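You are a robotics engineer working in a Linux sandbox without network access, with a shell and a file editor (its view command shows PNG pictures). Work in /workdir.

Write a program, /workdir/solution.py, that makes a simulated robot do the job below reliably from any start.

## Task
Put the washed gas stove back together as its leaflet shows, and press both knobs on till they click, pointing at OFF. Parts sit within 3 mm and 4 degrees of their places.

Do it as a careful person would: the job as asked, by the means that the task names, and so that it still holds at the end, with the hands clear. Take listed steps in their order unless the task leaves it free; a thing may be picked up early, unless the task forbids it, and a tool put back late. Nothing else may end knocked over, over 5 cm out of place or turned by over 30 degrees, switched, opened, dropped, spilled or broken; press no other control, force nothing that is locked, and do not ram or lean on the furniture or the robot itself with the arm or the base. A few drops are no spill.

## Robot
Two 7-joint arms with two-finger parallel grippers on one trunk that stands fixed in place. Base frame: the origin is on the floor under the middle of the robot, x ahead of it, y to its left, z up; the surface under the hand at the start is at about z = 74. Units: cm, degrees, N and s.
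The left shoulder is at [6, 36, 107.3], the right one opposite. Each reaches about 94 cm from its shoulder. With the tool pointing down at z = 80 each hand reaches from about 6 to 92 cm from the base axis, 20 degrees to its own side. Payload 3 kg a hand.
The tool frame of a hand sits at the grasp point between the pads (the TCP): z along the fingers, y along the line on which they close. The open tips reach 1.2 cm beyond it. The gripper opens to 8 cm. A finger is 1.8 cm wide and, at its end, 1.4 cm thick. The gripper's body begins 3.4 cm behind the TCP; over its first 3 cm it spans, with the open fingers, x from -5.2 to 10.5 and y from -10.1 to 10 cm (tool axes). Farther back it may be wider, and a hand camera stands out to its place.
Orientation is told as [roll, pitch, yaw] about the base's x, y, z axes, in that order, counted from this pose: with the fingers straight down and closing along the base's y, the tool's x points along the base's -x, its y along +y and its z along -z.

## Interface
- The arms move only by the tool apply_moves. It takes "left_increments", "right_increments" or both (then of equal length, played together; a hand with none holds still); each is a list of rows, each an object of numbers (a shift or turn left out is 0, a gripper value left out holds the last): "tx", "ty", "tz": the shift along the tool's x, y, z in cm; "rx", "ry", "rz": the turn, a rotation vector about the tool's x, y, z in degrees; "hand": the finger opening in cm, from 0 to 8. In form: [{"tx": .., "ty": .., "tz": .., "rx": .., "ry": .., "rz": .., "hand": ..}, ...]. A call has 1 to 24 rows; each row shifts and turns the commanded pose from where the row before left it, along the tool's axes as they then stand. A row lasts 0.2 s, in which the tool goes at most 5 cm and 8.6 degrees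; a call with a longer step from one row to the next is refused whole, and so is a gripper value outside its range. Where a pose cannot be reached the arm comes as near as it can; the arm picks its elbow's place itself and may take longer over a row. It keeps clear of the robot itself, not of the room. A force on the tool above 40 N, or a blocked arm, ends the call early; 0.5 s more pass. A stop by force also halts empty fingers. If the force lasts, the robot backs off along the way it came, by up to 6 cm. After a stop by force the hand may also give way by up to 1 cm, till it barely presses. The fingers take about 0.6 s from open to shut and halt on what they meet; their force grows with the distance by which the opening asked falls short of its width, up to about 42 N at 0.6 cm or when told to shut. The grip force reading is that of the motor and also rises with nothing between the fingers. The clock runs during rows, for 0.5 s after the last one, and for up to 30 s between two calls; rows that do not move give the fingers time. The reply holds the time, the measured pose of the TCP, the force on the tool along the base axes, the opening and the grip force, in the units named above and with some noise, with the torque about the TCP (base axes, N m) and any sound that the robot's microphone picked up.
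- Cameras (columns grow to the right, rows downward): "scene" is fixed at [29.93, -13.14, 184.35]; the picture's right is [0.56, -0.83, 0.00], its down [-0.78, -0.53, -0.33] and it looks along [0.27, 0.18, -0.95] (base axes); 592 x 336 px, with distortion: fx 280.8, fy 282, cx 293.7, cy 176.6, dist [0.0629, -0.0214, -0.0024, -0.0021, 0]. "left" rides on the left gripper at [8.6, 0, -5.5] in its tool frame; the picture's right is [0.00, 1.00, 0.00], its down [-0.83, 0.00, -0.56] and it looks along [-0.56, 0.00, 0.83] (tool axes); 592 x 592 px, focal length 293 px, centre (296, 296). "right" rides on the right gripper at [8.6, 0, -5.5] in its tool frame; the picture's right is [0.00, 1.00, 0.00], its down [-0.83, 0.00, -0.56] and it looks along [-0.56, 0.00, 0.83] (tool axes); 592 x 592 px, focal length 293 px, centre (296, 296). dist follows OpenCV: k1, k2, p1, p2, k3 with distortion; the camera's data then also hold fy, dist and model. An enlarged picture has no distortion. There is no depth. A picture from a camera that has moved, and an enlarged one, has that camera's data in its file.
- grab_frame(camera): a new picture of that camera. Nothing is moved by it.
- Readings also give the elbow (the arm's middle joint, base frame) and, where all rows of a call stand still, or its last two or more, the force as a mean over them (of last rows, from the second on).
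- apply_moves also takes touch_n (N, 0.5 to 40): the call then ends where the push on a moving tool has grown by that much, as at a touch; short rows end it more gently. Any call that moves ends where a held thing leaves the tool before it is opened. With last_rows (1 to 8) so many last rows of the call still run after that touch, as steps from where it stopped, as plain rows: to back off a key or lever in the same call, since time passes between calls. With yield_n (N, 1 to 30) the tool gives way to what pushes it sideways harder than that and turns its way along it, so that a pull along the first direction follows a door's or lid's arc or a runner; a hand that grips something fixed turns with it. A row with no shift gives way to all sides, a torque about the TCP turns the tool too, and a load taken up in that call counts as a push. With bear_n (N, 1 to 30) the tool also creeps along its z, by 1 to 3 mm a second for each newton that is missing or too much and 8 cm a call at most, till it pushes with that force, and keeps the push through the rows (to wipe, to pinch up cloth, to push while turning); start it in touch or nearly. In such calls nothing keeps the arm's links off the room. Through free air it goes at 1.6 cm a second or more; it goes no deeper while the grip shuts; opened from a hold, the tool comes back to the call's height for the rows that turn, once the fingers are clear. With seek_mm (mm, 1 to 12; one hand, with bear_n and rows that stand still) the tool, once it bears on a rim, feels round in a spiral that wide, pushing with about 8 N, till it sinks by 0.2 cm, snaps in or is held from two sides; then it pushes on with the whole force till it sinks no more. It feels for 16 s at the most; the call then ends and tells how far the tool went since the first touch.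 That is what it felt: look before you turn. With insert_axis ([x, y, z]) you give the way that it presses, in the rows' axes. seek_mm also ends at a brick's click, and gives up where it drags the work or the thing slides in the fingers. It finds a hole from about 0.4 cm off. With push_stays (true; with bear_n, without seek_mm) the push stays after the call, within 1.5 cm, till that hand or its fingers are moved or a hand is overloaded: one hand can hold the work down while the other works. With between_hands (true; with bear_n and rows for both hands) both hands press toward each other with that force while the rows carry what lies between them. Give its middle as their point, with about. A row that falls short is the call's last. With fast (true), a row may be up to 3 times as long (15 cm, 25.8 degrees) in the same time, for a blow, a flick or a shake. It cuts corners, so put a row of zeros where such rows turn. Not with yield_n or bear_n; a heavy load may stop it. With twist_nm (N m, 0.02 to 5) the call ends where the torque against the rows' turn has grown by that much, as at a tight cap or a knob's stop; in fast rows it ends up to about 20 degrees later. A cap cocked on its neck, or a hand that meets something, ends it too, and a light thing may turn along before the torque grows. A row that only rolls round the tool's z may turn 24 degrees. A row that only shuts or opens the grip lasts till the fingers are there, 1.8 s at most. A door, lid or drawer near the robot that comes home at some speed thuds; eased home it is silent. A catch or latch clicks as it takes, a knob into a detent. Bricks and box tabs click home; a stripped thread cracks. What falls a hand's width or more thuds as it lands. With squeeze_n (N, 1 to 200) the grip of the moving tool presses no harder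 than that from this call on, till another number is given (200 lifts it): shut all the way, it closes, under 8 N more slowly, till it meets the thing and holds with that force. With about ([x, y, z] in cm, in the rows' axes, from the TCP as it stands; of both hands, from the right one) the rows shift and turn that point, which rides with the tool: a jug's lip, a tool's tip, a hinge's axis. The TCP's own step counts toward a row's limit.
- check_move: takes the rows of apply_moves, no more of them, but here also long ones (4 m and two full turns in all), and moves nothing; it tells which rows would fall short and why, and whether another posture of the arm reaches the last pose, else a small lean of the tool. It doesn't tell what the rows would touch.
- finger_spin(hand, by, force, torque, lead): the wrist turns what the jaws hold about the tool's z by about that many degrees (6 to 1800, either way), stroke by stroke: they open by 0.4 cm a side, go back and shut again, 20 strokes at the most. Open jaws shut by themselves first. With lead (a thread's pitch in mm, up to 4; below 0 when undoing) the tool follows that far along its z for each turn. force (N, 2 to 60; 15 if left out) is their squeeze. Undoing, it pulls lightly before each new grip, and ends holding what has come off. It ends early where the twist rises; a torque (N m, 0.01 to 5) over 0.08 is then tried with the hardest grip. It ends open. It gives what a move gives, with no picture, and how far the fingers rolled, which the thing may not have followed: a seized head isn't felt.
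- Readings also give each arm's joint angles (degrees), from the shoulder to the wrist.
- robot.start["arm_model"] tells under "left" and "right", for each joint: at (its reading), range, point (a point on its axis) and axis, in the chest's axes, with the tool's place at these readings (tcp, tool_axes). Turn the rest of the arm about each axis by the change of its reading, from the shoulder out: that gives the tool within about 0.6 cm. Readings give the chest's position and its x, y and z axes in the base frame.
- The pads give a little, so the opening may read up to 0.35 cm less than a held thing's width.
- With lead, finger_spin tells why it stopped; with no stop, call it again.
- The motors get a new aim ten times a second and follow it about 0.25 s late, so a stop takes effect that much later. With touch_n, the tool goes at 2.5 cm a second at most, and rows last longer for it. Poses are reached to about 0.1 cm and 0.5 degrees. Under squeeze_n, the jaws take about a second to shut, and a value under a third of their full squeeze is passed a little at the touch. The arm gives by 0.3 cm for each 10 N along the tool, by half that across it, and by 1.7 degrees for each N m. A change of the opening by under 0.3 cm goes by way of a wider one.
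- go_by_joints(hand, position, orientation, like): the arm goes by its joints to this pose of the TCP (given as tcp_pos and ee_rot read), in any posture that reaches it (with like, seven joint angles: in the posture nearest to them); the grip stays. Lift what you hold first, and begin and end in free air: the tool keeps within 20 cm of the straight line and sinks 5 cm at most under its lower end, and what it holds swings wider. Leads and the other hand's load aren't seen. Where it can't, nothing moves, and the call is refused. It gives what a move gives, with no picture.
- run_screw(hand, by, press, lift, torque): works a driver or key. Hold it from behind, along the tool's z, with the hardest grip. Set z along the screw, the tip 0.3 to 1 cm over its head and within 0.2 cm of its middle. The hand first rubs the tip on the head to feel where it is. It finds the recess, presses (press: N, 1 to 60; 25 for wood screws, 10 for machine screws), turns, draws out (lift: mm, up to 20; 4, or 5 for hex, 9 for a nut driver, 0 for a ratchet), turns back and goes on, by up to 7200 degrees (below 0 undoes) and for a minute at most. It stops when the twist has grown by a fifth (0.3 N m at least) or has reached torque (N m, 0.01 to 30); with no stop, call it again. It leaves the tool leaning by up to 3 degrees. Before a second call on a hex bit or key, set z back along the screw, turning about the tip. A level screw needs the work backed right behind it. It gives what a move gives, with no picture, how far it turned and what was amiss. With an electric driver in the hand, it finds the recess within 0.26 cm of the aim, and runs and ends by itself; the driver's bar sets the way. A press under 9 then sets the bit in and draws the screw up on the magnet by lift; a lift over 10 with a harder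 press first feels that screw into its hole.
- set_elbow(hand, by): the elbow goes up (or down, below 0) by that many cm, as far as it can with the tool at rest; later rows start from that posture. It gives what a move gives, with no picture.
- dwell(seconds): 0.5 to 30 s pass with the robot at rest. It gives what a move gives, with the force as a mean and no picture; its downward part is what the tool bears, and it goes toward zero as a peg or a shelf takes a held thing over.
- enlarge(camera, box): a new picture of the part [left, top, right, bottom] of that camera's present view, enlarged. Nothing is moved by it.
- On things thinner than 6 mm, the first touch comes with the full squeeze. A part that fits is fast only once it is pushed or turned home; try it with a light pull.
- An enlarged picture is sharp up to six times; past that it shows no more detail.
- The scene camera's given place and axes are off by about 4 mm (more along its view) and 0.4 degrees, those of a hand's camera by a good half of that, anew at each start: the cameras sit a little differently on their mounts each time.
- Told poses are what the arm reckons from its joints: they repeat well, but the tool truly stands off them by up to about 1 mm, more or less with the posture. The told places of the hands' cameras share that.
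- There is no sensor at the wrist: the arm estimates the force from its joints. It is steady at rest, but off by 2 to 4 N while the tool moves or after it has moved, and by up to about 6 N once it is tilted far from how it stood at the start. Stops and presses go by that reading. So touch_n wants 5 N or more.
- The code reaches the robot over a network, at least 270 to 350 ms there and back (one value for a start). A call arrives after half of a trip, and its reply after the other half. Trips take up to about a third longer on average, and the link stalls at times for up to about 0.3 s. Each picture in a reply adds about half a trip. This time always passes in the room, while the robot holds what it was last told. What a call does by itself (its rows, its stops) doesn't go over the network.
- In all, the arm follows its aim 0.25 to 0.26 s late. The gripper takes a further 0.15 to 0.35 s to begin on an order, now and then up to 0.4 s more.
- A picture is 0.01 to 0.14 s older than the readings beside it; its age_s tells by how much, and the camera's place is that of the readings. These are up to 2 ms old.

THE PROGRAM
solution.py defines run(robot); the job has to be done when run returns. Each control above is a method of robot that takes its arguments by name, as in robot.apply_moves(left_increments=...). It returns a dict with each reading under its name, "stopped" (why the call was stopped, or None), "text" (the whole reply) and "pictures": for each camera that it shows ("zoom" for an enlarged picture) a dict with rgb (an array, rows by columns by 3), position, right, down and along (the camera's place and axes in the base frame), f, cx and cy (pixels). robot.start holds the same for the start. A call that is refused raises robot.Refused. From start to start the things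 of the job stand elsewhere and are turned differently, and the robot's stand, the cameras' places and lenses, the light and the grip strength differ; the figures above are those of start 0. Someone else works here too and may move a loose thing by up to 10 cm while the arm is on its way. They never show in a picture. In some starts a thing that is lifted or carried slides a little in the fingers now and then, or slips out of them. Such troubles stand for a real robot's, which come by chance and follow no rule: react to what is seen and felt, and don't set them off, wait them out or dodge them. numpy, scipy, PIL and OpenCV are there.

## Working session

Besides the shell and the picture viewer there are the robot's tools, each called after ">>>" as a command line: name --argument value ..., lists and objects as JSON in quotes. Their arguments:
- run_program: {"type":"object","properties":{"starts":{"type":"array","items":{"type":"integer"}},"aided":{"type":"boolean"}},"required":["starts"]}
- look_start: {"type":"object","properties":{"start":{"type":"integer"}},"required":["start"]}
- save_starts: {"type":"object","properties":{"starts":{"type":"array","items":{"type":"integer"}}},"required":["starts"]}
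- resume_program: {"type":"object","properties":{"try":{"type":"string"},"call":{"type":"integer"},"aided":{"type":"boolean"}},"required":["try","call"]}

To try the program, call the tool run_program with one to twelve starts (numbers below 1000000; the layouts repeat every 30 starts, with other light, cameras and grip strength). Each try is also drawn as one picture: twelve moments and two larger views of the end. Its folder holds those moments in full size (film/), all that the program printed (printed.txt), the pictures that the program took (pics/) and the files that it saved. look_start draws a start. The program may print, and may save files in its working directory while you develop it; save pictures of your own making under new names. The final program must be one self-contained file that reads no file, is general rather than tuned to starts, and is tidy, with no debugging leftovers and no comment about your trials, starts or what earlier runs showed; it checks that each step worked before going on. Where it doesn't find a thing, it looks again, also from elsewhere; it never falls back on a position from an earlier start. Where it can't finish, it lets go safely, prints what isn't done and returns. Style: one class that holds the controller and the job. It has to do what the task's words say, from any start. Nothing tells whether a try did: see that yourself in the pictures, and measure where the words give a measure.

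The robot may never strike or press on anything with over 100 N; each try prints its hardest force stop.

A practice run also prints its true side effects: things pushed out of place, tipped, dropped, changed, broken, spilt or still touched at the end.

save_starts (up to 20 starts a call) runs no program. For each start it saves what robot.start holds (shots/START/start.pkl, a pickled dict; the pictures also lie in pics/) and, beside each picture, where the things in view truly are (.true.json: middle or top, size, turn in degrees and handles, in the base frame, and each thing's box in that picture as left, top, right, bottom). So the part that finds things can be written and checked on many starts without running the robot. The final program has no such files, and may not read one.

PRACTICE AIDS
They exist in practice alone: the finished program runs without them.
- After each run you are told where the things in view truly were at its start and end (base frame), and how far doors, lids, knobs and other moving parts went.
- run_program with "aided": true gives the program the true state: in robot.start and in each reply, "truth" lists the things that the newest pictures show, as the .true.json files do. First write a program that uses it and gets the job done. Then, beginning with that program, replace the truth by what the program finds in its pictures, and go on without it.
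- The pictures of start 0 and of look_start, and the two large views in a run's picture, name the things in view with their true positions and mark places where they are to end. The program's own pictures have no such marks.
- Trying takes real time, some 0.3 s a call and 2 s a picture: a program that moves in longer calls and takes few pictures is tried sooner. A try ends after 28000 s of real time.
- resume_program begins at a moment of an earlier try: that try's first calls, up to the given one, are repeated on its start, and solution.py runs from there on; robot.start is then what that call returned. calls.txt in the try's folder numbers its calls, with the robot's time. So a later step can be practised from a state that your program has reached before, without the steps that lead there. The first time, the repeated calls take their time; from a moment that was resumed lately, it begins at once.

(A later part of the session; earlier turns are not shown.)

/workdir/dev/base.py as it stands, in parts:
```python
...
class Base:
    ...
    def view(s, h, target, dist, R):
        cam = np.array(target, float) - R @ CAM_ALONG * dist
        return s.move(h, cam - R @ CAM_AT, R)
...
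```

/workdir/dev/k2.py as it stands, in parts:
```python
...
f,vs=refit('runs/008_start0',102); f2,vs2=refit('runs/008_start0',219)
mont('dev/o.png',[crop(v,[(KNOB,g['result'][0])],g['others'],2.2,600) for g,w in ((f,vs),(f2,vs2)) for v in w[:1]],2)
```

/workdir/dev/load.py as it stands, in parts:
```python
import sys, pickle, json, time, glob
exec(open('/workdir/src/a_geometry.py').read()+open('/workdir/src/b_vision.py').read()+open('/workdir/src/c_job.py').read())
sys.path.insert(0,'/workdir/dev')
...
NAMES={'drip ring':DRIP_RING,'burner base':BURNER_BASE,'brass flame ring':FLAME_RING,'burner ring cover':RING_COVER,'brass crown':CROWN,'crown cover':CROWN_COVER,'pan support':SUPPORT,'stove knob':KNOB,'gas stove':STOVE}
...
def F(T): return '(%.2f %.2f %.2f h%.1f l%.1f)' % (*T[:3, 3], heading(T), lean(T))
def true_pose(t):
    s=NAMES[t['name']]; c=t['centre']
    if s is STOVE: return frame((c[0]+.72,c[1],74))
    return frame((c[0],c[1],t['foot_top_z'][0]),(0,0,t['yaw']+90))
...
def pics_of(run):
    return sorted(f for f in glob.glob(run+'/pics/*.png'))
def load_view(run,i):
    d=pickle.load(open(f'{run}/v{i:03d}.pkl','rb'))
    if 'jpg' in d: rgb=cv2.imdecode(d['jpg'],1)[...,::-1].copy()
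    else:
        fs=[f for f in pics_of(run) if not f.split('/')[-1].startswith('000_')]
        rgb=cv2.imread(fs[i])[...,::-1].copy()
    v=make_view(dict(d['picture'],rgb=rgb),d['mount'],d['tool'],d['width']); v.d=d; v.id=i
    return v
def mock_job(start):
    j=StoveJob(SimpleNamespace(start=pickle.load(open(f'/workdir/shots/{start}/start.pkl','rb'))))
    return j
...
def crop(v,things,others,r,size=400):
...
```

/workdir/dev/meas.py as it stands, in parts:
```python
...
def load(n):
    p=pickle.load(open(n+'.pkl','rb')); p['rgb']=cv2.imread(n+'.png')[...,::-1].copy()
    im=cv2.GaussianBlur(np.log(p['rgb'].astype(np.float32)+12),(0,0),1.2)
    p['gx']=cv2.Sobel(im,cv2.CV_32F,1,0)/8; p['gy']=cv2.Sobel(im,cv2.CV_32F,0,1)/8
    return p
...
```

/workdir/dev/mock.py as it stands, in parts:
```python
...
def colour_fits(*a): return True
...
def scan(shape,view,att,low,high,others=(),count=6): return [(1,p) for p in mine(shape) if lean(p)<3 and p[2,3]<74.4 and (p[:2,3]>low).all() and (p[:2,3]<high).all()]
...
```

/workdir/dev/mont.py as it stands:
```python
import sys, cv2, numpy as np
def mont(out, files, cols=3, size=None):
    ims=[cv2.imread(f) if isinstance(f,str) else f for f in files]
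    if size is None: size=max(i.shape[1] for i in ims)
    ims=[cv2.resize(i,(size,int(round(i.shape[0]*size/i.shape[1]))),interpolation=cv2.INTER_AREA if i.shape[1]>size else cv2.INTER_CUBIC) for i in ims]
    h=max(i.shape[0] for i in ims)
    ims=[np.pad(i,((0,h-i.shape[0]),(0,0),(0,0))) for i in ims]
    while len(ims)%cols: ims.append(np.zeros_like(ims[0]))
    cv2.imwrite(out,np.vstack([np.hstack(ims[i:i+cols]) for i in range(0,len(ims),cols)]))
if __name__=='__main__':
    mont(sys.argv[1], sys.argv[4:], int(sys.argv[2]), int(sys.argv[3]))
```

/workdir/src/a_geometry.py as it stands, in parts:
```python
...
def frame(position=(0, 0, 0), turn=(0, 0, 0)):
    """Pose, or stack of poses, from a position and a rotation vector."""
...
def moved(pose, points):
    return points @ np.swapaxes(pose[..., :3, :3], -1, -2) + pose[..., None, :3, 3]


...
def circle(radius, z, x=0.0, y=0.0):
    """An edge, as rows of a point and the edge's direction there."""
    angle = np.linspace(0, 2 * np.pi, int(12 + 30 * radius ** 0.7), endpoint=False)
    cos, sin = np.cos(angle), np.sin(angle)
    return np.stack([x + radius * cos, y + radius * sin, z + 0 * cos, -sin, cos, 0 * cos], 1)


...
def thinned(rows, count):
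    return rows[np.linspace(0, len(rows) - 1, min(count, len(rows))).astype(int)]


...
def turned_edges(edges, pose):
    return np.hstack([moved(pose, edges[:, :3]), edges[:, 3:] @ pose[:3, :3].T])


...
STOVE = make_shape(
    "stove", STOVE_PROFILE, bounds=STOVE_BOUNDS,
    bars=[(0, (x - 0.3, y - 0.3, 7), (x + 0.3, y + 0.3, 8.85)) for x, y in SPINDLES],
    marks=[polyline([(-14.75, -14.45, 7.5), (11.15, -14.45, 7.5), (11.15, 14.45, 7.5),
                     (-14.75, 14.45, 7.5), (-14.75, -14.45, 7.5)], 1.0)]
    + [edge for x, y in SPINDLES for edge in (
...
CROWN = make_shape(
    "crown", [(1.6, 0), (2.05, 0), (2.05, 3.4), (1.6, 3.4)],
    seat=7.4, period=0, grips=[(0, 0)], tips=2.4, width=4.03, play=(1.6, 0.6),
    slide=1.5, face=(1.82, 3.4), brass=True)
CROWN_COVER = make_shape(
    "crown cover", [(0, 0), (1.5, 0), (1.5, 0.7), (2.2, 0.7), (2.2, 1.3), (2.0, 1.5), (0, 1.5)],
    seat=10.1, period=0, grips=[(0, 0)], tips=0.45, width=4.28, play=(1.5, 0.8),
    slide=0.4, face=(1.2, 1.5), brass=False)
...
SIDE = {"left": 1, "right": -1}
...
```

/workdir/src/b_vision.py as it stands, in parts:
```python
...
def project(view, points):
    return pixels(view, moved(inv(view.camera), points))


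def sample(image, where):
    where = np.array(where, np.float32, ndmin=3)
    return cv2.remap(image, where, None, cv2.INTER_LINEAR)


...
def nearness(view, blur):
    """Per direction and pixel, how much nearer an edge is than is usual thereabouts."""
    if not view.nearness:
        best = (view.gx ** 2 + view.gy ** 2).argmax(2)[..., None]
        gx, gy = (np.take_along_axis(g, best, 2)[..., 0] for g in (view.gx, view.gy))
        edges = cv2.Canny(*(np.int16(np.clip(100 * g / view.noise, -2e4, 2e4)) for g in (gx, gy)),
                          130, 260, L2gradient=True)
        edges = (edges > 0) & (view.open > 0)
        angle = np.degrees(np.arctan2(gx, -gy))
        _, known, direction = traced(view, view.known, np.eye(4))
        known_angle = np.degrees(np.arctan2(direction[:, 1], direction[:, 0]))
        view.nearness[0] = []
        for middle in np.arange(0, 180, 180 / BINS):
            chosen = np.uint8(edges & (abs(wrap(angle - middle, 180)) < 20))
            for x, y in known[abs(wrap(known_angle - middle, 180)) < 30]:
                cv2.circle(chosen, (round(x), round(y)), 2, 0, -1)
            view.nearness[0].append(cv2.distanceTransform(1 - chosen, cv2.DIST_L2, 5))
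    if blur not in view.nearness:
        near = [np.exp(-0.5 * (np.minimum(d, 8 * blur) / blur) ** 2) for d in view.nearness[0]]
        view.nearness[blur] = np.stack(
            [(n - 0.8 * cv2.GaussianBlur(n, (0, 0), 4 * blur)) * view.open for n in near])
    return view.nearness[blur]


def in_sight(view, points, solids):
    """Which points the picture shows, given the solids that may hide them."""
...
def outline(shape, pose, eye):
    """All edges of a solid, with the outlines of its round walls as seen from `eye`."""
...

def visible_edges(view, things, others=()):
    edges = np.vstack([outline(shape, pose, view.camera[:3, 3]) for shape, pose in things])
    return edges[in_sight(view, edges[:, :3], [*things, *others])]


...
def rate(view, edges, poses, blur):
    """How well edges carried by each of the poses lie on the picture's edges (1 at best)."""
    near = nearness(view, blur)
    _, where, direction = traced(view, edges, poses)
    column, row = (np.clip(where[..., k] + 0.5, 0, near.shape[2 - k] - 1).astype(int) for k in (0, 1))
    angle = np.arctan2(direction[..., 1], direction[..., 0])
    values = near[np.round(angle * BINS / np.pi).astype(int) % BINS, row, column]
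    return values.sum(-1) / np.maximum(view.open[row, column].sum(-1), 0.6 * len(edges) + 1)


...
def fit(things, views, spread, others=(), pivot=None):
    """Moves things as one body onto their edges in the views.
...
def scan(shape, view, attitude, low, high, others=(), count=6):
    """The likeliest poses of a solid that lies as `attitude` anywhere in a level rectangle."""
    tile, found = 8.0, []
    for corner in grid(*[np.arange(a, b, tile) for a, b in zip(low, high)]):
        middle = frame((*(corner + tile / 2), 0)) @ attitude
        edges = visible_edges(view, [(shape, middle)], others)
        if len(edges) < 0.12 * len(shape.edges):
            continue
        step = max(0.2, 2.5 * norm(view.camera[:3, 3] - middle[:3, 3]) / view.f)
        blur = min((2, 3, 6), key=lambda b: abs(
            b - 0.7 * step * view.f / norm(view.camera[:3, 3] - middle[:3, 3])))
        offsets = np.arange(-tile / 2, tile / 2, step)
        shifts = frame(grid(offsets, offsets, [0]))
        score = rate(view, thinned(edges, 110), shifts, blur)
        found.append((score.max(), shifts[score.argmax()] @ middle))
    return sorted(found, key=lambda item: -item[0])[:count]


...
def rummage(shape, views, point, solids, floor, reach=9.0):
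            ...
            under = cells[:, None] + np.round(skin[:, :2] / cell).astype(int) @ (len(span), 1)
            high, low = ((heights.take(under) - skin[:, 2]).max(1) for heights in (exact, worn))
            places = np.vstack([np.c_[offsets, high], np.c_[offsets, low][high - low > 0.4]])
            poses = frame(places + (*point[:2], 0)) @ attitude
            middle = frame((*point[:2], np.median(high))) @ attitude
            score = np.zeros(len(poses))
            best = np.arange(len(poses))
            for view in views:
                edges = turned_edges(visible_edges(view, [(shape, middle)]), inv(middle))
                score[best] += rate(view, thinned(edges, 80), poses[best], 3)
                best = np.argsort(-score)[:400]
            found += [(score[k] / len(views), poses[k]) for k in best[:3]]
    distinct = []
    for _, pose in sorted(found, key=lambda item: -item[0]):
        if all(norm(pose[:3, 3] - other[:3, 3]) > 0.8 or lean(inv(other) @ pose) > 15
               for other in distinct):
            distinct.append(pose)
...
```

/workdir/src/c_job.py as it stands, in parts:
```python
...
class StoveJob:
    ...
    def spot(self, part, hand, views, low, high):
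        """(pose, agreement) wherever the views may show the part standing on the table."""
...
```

```bash
cd /workdir && python3 - <<'EOF'
import re
p='src/b_vision.py'; s=open(p).read()
s=s.replace('''    """Per direction and pixel, how much nearer an edge is than is usual thereabouts."""''','''    """Per direction and pixel, how much nearer an edge is than is usual thereabouts, in percent."""''')
s=s.replace('''            view.nearness[0].append(cv2.distanceTransform(1 - chosen, cv2.DIST_L2, 5))
    if blur not in view.nearness:
        near = [np.exp(-0.5 * (np.minimum(d, 8 * blur) / blur) ** 2) for d in view.nearness[0]]
        view.nearness[blur] = np.stack(
            [(n - 0.8 * cv2.GaussianBlur(n, (0, 0), 4 * blur)) * view.open for n in near])
''','''            quarters = 4 * cv2.distanceTransform(1 - chosen, cv2.DIST_L2, 5)
            view.nearness[0].append(np.uint8(np.minimum(quarters, 255)))
    if blur not in view.nearness:
        falloff = np.float32(100 * np.exp(-0.5 * np.minimum(np.arange(256) / 4 / blur, 8) ** 2))
        view.nearness[blur] = np.stack(
            [np.int8((near - 0.8 * cv2.GaussianBlur(near, (0, 0), 4 * blur)) * view.open)
             for near in map(falloff.take, view.nearness[0])])
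''')
s=s.replace('''    return values.sum(-1) / np.maximum(view.open[row, column].sum(-1), 0.6 * len(edges) + 1)''','''    return values.sum(-1) / 100 / np.maximum(view.open[row, column].sum(-1), 0.6 * len(edges) + 1)''')
s=s.replace('''def visible_edges(view, things, others=()):
    edges = np.vstack([outline(shape, pose, view.camera[:3, 3]) for shape, pose in things])
''','''def visible_edges(view, things, others=(), most=np.inf):
    edges = np.vstack([outline(shape, pose, view.camera[:3, 3]) for shape, pose in things])
    edges = thinned(edges, most)
''')
s=s.replace('''        edges = visible_edges(view, [(shape, middle)], others)
        if len(edges) < 0.12 * len(shape.edges):
            continue
''','''        edges = visible_edges(view, [(shape, middle)], others, 230)
        if len(edges) < 25:
            continue
''')
s=s.replace("edges = turned_edges(visible_edges(view, [(shape, middle)]), inv(middle))","edges = turned_edges(visible_edges(view, [(shape, middle)], (), 230), inv(middle))")
open(p,'w').write(s)
EOF
cat > dev/s1.py <<'EOF'
exec(open('/workdir/dev/load.py').read())
import resource
for run in sys.argv[1:]:
    n=int(run.split('start')[1]); j=mock_job(n%30 if n%30<20 else 0)
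    vs=[load_view(run,i) for i in range(4)]
    T=[t for v in vs for t in v.d['truth']]
    st=[true_pose(t) for t in T if t['name']=='gas stove'][0]; st[2,3]=73.85
    j.stove={h:st for h in SIDE}
    out=[]
    for name,part in NAMES.items():
        if part is STOVE: continue
        t0=time.process_time()
        g=j.spot(part,'left',vs[:2],(24,-68),(104,68))+j.spot(part,'right',vs[2:],(24,-68),(104,68))
        tr={tuple(t['centre'][:2]) for t in T if t['name']==name}
        a=['%.2f'%max([q for p,q in g if norm(p[:2,3]-c)<1.2],default=0)+'@%d,%d'%c for c in tr]
        f=max([(q,tuple(p[:2,3])) for p,q in g if all(norm(p[:2,3]-c)>=1.2 for c in tr)],default=(0,(0,0)))
        out.append('%s %s /%.2f@%d,%d %.0fs'%(part.name[:7],' '.join(a),f[0],*f[1],time.process_time()-t0))
    print(n,' | '.join(out),resource.getrusage(0).ru_maxrss//1000,flush=True)
EOF
export OMP_NUM_THREADS=1 OPENBLAS_NUM_THREADS=1; for r in runs/008*; do echo $r $(ls $r/v*.pkl 2>/dev/null| wc -l); done; (python3 dev/s1.py runs/008_start0 runs/008_start3 runs/007_start1 > /tmp/a.txt 2>&1 &) ; python3 dev/s1.py runs/008_start4 runs/007_start2; sleep 30; cat /tmp/a.txt
```

```text
runs/008_start0 186
runs/008_start1 11
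runs/008_start11 16
runs/008_start2 16
runs/008_start3 103
runs/008_start4 75
runs/008_start5 9
runs/008_start6 10
runs/008_start7 16
runs/008_start8 16
4 drip ri 0.66@54,22 /0.22@99,-3 7s | burner  0.68@73,17 /0.31@54,23 4s | flame r 0.86@81,31 /0.40@85,-26 3s | ring co 0.76@86,-29 /0.38@102,0 4s | crown 0.61@72,-47 /0.30@73,-53 3s | crown c 0.67@81,-55 /0.54@86,-28 4s | pan sup 0.62@61,-31 /0.33@54,22 12s | knob 0.73@49,36 0.63@56,37 /0.46@100,-1 4s 212
2 drip ri 0.51@60,21 /0.23@59,19 8s | burner  0.54@78,19 /0.30@100,-33 4s | flame r 0.71@92,29 /0.41@91,28 3s | ring co 0.69@75,-28 /0.37@60,21 5s | crown 0.52@76,-44 /0.32@68,-53 3s | crown c 0.60@67,-38 /0.55@75,-28 4s | pan sup 0.60@52,-33 /0.29@60,21 12s | knob 0.58@46,32 0.54@61,35 /0.45@67,15 4s 244
0 drip ri 0.62@53,36 /0.28@60,-66 7s | burner  0.60@76,35 /0.31@76,-12 5s | flame r 0.73@81,48 /0.17@58,-63 3s | ring co 0.83@76,-12 /0.38@92,-53 4s | crown 0.64@84,-26 /0.34@68,-38 3s | crown c 0.68@73,-23 /0.60@61,-39 4s | pan sup 0.70@50,-22 /0.30@53,36 12s | knob 0.00@37,46 0.58@68,49 /0.42@91,1 4s 213
3 drip ri 0.57@55,25 /0.21@94,6 7s | burner  0.63@78,17 /0.35@92,-27 5s | flame r 0.83@76,30 /0.08@95,-23 3s | ring co 0.78@93,-27 /0.39@104,6 4s | crown 0.00@69,-26 /0.30@68,-52 3s | crown c 0.77@78,-36 /0.58@92,-27 4s | pan sup 0.66@47,-37 /0.34@73,19 13s | knob 0.62@44,40 0.61@60,39 /0.41@92,-8 4s 244
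```

View /workdir/runs/008_start4/film.png

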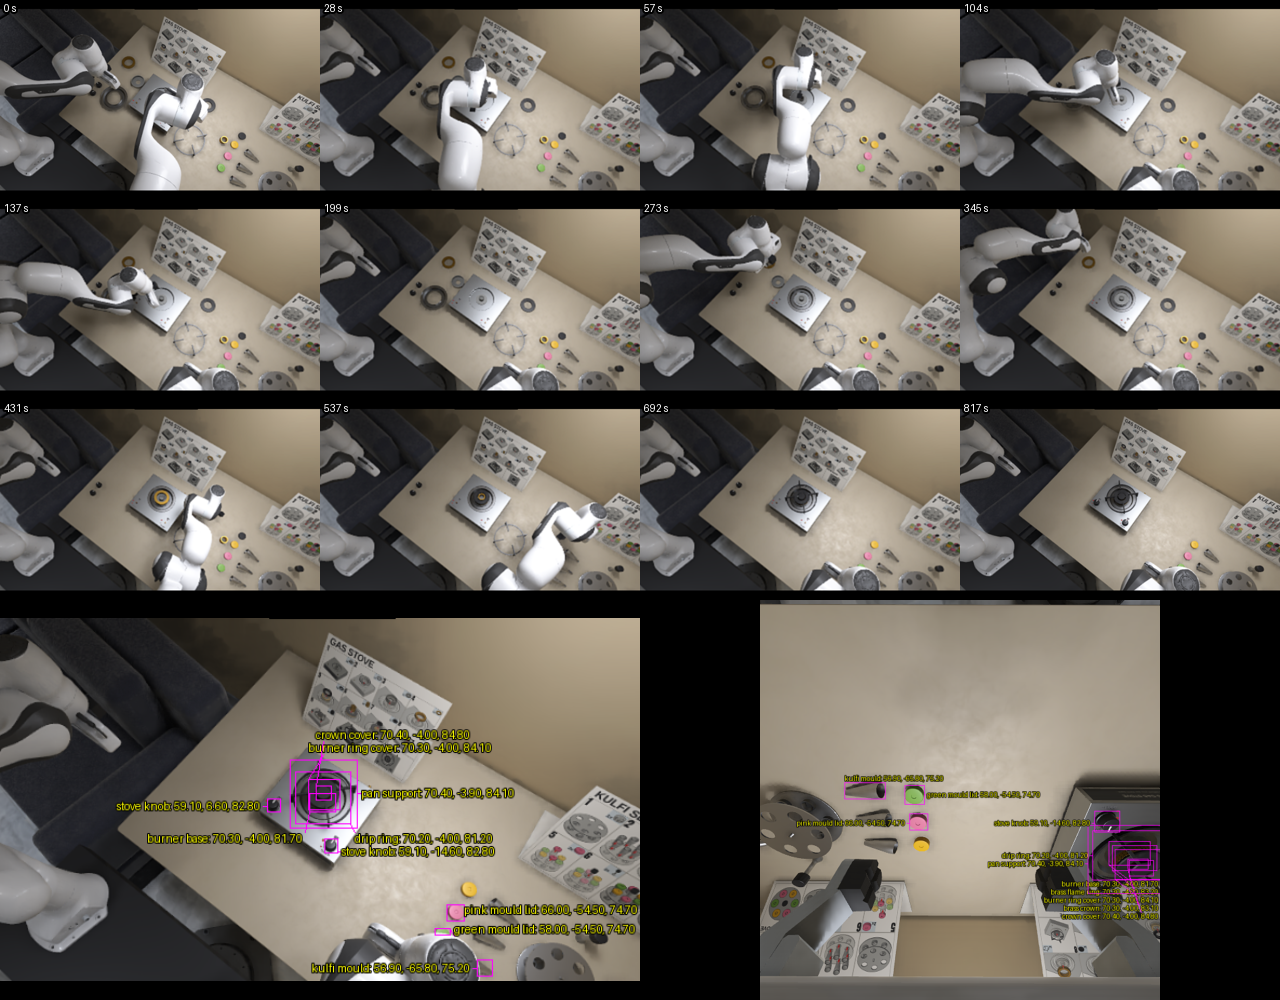

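```bash
cd /workdir && cat /tmp/a.txt | tail -1; cat > dev/s2.py <<'EOF'
exec(open('/workdir/dev/load.py').read())
ims=[]
for run,part,xy in (('runs/008_start0',CROWN_COVER,(61.5,-39.5)),('runs/008_start3',CROWN,(69.5,-26.5))):
    j=mock_job(0); vs=[load_view(run,i) for i in (2,3)]
    T=[t for v in vs for t in v.d['truth']]
    st=[true_pose(t) for t in T if t['name']=='gas stove'][0]; st[2,3]=73.85
    j.stove={h:st for h in SIDE}
    print({(t['name'],tuple(t['centre']),tuple(t['size']) if 'size' in t else 0) for t in T if norm(np.subtract(t['centre'][:2],xy))<5})
    for v in vs:
        g=scan(part,v,frame((0,0,73.85)),np.subtract(xy,4),np.add(xy,4))
        p,q=fit([(part,g[0][1])],vs,(.2,.2,.05,0,0,2))
        pts=moved(p,circle(*part.face)[:,:3])
        print(g[0][0],F(p),q,colour_fits(part,g[0][1],v),np.median(sample(v.rgb,project(v,pts))[0],axis=0))
        ims.append(crop(v,[(part,p)],[],7,400))
mont('dev/o.png',ims,4)
EOF
python3 dev/s2.py
```

```text
1 drip ri 0.62@56,22 /0.23@93,11 6s | burner  0.59@78,17 /0.31@56,22 4s | flame r 0.85@81,34 /0.33@79,35 3s | ring co 0.78@88,-33 /0.40@103,-36 5s | crown 0.64@73,-24 /0.31@68,-53 3s | crown c 0.71@79,-43 /0.55@61,-54 4s | pan sup 0.61@52,-35 /0.30@55,22 12s | knob 0.00@41,21 0.00@37,29 /0.42@93,-3 5s 244Traceback (most recent call last):
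  File "/workdir/dev/s2.py", line 6, in <module>
    st=[true_pose(t) for t in T if t['name']=='gas stove'][0]; st[2,3]=73.85
       ~~~~~~~~~~~~~~~~~~~~~~~~~~~~~~~~~~~~~~~~~~~~~~~~~~~^^^
IndexError: list index out of range
```

View /workdir/dev/o.png

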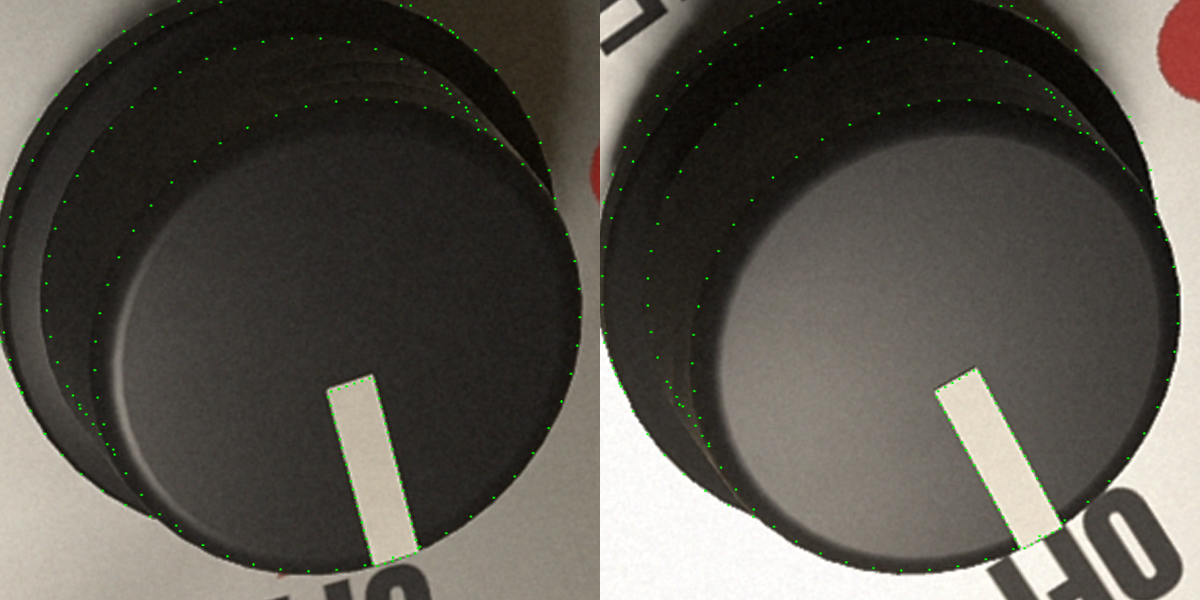

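```bash
cd /workdir && sed -i '/gas stove/d; /j.stove=/d' dev/s2.py && python3 dev/s2.py
```

```text
{('pink mould lid', (61.0, -39.5, 74.7), (4.3, 4.3, 1.5))}
0.6555454545454545 (61.25 -39.35 73.84 h-0.0 l0.0) 0.5776328583790882 True [254.  161.5 180.5]
0.6480909090909092 (61.25 -39.31 73.85 h-0.0 l0.0) 0.5897010992921919 True [241.  153.  173.5]
{('brass crown', (69.6, -26.7, 75.7), (4.1, 4.1, 3.4))}
0.5588181818181818 (69.44 -26.58 73.84 h0.0 l0.0) 0.7234730039795569 False [255. 253. 168.]
0.5593636363636364 (69.44 -26.58 73.84 h0.0 l0.0) 0.7235029120309735 False [255. 255. 238.]
```

View /workdir/dev/o.png

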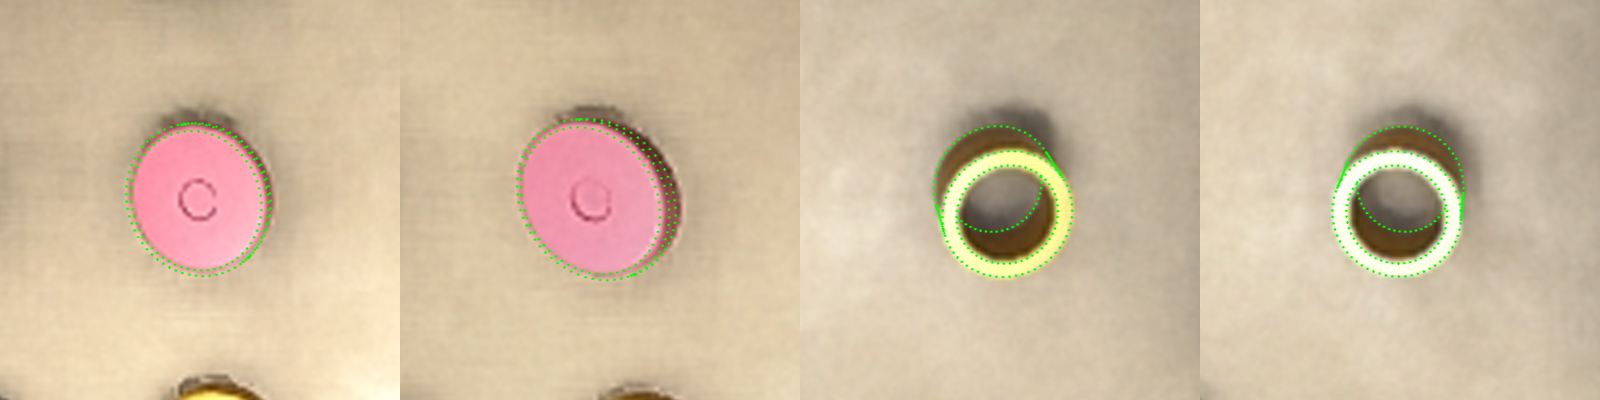

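```bash
cd /workdir && cat > dev/s3.py <<'EOF'
exec(open('/workdir/dev/load.py').read())
from collections import defaultdict
D=defaultdict(list)
def light(run,i):
    d=pickle.load(open(f'{run}/v{i:03d}.pkl','rb')); return d
for run in sorted(glob.glob('runs/00[78]*')):
    n=len(glob.glob(run+'/v*.pkl')); npics=len([f for f in pics_of(run) if not f.split('/')[-1].startswith('000_')])
    for i in range(min(n,npics,110)):
        v=load_view(run,i)
        for t in v.d['truth']:
            if t['foot_top_z'][0]>74.2 or t.get('tilt',0)>5: continue
            if t['name'] in NAMES and t['name']!='gas stove': s=NAMES[t['name']]
            elif 'lid' in t['name']: s=CROWN_COVER
            else: continue
            p=frame((*t['centre'][:2],73.85),(0,0,t['yaw']+90))
            if norm(v.camera[:3,3]-p[:3,3])>55: continue
            pts=moved(p,circle(*s.face)[:,:3]); ok=in_sight(v,pts,[(s,p),(STOVE,frame((0,0,0)))])
            if ok.mean()<.8: continue
            c=np.median(sample(v.rgb,project(v,pts[ok]))[0],axis=0)
            D[t['name']].append((*c,int(run.split('start')[1]),i))
pickle.dump(D,open('/tmp/col.pkl','wb'))
for k,a in D.items():
    a=np.array(a); c=a[:,:3]+12
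    pc=lambda x:np.percentile(x,[0,3,50,97,100]).round(2)
    print('%-18s'%k,len(a),'R/G',pc(c[:,0]/c[:,1]),'R/B',pc(c[:,0]/c[:,2]),'max',pc(a[:,:3].max(1)))
EOF
OMP_NUM_THREADS=1 python3 dev/s3.py
```

```text
drip ring          54 R/G [0.96 0.99 1.06 1.11 1.11] R/B [0.99 1.   1.14 1.29 1.3 ] max [ 45.    56.3  101.5  247.28 253.  ]
burner base        56 R/G [0.97 0.97 1.04 1.08 1.09] R/B [0.98 1.01 1.11 1.19 1.2 ] max [ 60.    65.92 131.   171.7  173.  ]
brass flame ring   46 R/G [1.26 1.27 1.39 1.44 1.46] R/B [2.41 2.44 3.23 3.77 3.86] max [ 63.5   67.1   97.75 159.   169.  ]
stove knob         116 R/G [0.95 0.98 1.05 1.12 1.15] R/B [0.94 1.   1.11 1.26 1.3 ] max [15.   22.   32.   67.55 77.  ]
burner ring cover  55 R/G [0.98 0.99 1.05 1.12 1.13] R/B [0.98 1.   1.09 1.26 1.28] max [ 27.    32.48  66.   119.22 131.  ]
brass crown        61 R/G [1.   1.01 1.24 1.37 1.49] R/B [1.08 1.12 2.31 3.43 4.12] max [ 71.   85.6 198.  254.2 255. ]
crown cover        64 R/G [0.97 1.   1.04 1.12 1.13] R/B [0.95 1.01 1.07 1.27 1.37] max [ 21.5   32.01  72.5  185.1  228.  ]
yellow mould lid   47 R/G [1.   1.04 1.22 1.31 1.34] R/B [1.82 1.94 3.52 5.   5.55] max [100.   111.75 232.   255.   255.  ]
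pink mould lid     47 R/G [1.37 1.43 1.67 1.79 1.81] R/B [1.13 1.28 1.4  1.62 1.63] max [108.   110.57 228.   254.62 255.  ]
green mould lid    40 R/G [0.73 0.74 0.77 0.81 0.82] R/B [1.45 1.53 1.67 1.86 1.89] max [ 86.    93.34 185.   227.98 238.5 ]
pan support        33 R/G [0.99 0.99 1.06 1.14 1.14] R/B [1.02 1.02 1.14 1.26 1.27] max [ 45.    45.    76.   118.74 124.5 ]
```

```bash
cd /workdir && cat > dev/q1.py <<'EOF'
import re,glob,sys,collections,numpy as np
D=collections.defaultdict(list)
for f in [x for a in sys.argv[1:] for x in glob.glob('/workdir/runs/'+a+'*/log.txt')]:
    for l in open(f):
        m=re.search(r'fit \d+ (\w+) ([a-z ]+) \[([\d, ]+)\] .* -> \((\S+) (\S+) (\S+) h(\S+) l(\S+)\) q(\S+) TRUE \[(\S+), (\S+), (\S+)\] h(\S+) l(\S+) foot (\S+)',l)
        if not m: continue
        who,name,vs=m.groups()[:3]; x,y,z,h,ln,q,tx,ty,tz,th,tl,ft=map(float,m.groups()[3:])
        good=np.hypot(x-tx,y-ty)<.7 and abs(z-ft)<.6 and abs(ln-tl)<6
        if name=='knob': good&=abs((h-th+180)%360-180)<12
        if who=='spot' and int(vs.split(',')[0])<4: who='survey'
        D[name,who].append((good,q,np.hypot(x-tx,y-ty)>3))
for k in sorted(D):
    a=np.array(D[k]); g=a[a[:,0]>0,1]; b=a[(a[:,0]==0)&(a[:,2]==0),1]; c=a[a[:,2]>0,1]
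    print('%-12s %-12s'%k,len(g),np.percentile(g,[0,10,50,100]).round(2) if len(g) else '','  near-bad',len(b),b.max() if len(b) else '',' far',len(c),c.max() if len(c) else '')
EOF
python3 dev/q1.py 007 008
```

```text
burner base  in_hand      5 [0.69 0.69 0.72 0.79]   near-bad 0   far 0 
burner base  inspect      3 [0.77 0.77 0.78 0.8 ]   near-bad 0   far 0 
burner base  pick         4 [0.64 0.65 0.68 0.79]   near-bad 0   far 0 
burner base  spot         4 [0.69 0.69 0.69 0.75]   near-bad 0   far 0 
burner base  survey       6 [0.44 0.5  0.59 0.68]   near-bad 0   far 7 0.34
crown        in_hand      3 [0.78 0.79 0.81 0.85]   near-bad 0   far 0 
crown        inspect      3 [0.71 0.72 0.76 0.81]   near-bad 0   far 3 0.24
crown        pick         3 [0.78 0.78 0.8  0.83]   near-bad 0   far 0 
crown        spot         4 [0.59 0.63 0.76 0.88]   near-bad 0   far 6 0.45
crown        spot_fallen  0    near-bad 0   far 26 0.36
crown        survey       3 [0.59 0.59 0.6  0.66]   near-bad 0   far 3 0.34
crown cover  in_hand      6 [0.5  0.52 0.55 0.78]   near-bad 0   far 0 
crown cover  inspect      3 [0.68 0.71 0.83 0.84]   near-bad 0   far 0 
crown cover  pick         3 [0.61 0.63 0.69 0.73]   near-bad 0   far 0 
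crown cover  spot         6 [0.67 0.67 0.74 0.79]   near-bad 0   far 32 0.63
crown cover  survey       3 [0.67 0.67 0.69 0.76]   near-bad 0   far 38 0.58
drip ring    in_hand      4 [0.63 0.63 0.64 0.68]   near-bad 0   far 0 
drip ring    inspect      3 [0.59 0.59 0.59 0.62]   near-bad 0   far 0 
drip ring    pick         5 [0.44 0.48 0.59 0.64]   near-bad 0   far 0 
drip ring    spot         9 [0.57 0.6  0.64 0.68]   near-bad 0   far 0 
drip ring    survey       10 [0.52 0.56 0.63 0.66]   near-bad 1 0.31  far 0 
flame ring   in_hand      3 [0.78 0.78 0.8  0.82]   near-bad 0   far 0 
flame ring   inspect      3 [0.85 0.85 0.87 0.9 ]   near-bad 0   far 0 
flame ring   pick         3 [0.77 0.78 0.83 0.88]   near-bad 0   far 0 
flame ring   spot         3 [0.79 0.79 0.8  0.83]   near-bad 0   far 0 
flame ring   survey       3 [0.75 0.77 0.83 0.87]   near-bad 1 0.38  far 0 
knob         in_hand      24 [0.68 0.69 0.71 0.8 ]   near-bad 0   far 0 
knob         inspect      35 [0.73 0.76 0.8  0.82]   near-bad 7 0.59  far 36 0.39
knob         pick         13 [0.65 0.65 0.71 0.77]   near-bad 0   far 0 
knob         spot         12 [0.57 0.57 0.66 0.75]   near-bad 3 0.54  far 61 0.62
knob         spot_fallen  41 [0.63 0.64 0.65 0.66]   near-bad 127 0.7  far 49 0.43
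knob         survey       6 [0.58 0.58 0.6  0.73]   near-bad 2 0.6  far 58 0.61
pan support  in_hand      4 [0.52 0.52 0.55 0.63]   near-bad 0   far 0 
pan support  inspect      3 [0.64 0.65 0.69 0.73]   near-bad 0   far 0 
pan support  pick         4 [0.63 0.63 0.64 0.7 ]   near-bad 0   far 1 0.03
pan support  spot         12 [0.54 0.55 0.65 0.74]   near-bad 0   far 2 0.34
pan support  survey       4 [0.61 0.63 0.67 0.69]   near-bad 0   far 3 0.32
ring cover   in_hand      4 [0.64 0.67 0.78 0.81]   near-bad 0   far 0 
ring cover   inspect      3 [0.7  0.71 0.77 0.82]   near-bad 0   far 0 
ring cover   pick         4 [0.74 0.76 0.8  0.81]   near-bad 0   far 0 
ring cover   spot         4 [0.78 0.79 0.8  0.81]   near-bad 0   far 0 
ring cover   survey       7 [0.73 0.74 0.79 0.83]   near-bad 0   far 17 0.42
stove        calibrate    77 [0.66 0.73 0.79 0.82]   near-bad 69 0.84  far 0 
stove        find_stove   12 [0.34 0.48 0.6  0.64]   near-bad 13 0.66  far 19 0.23
```

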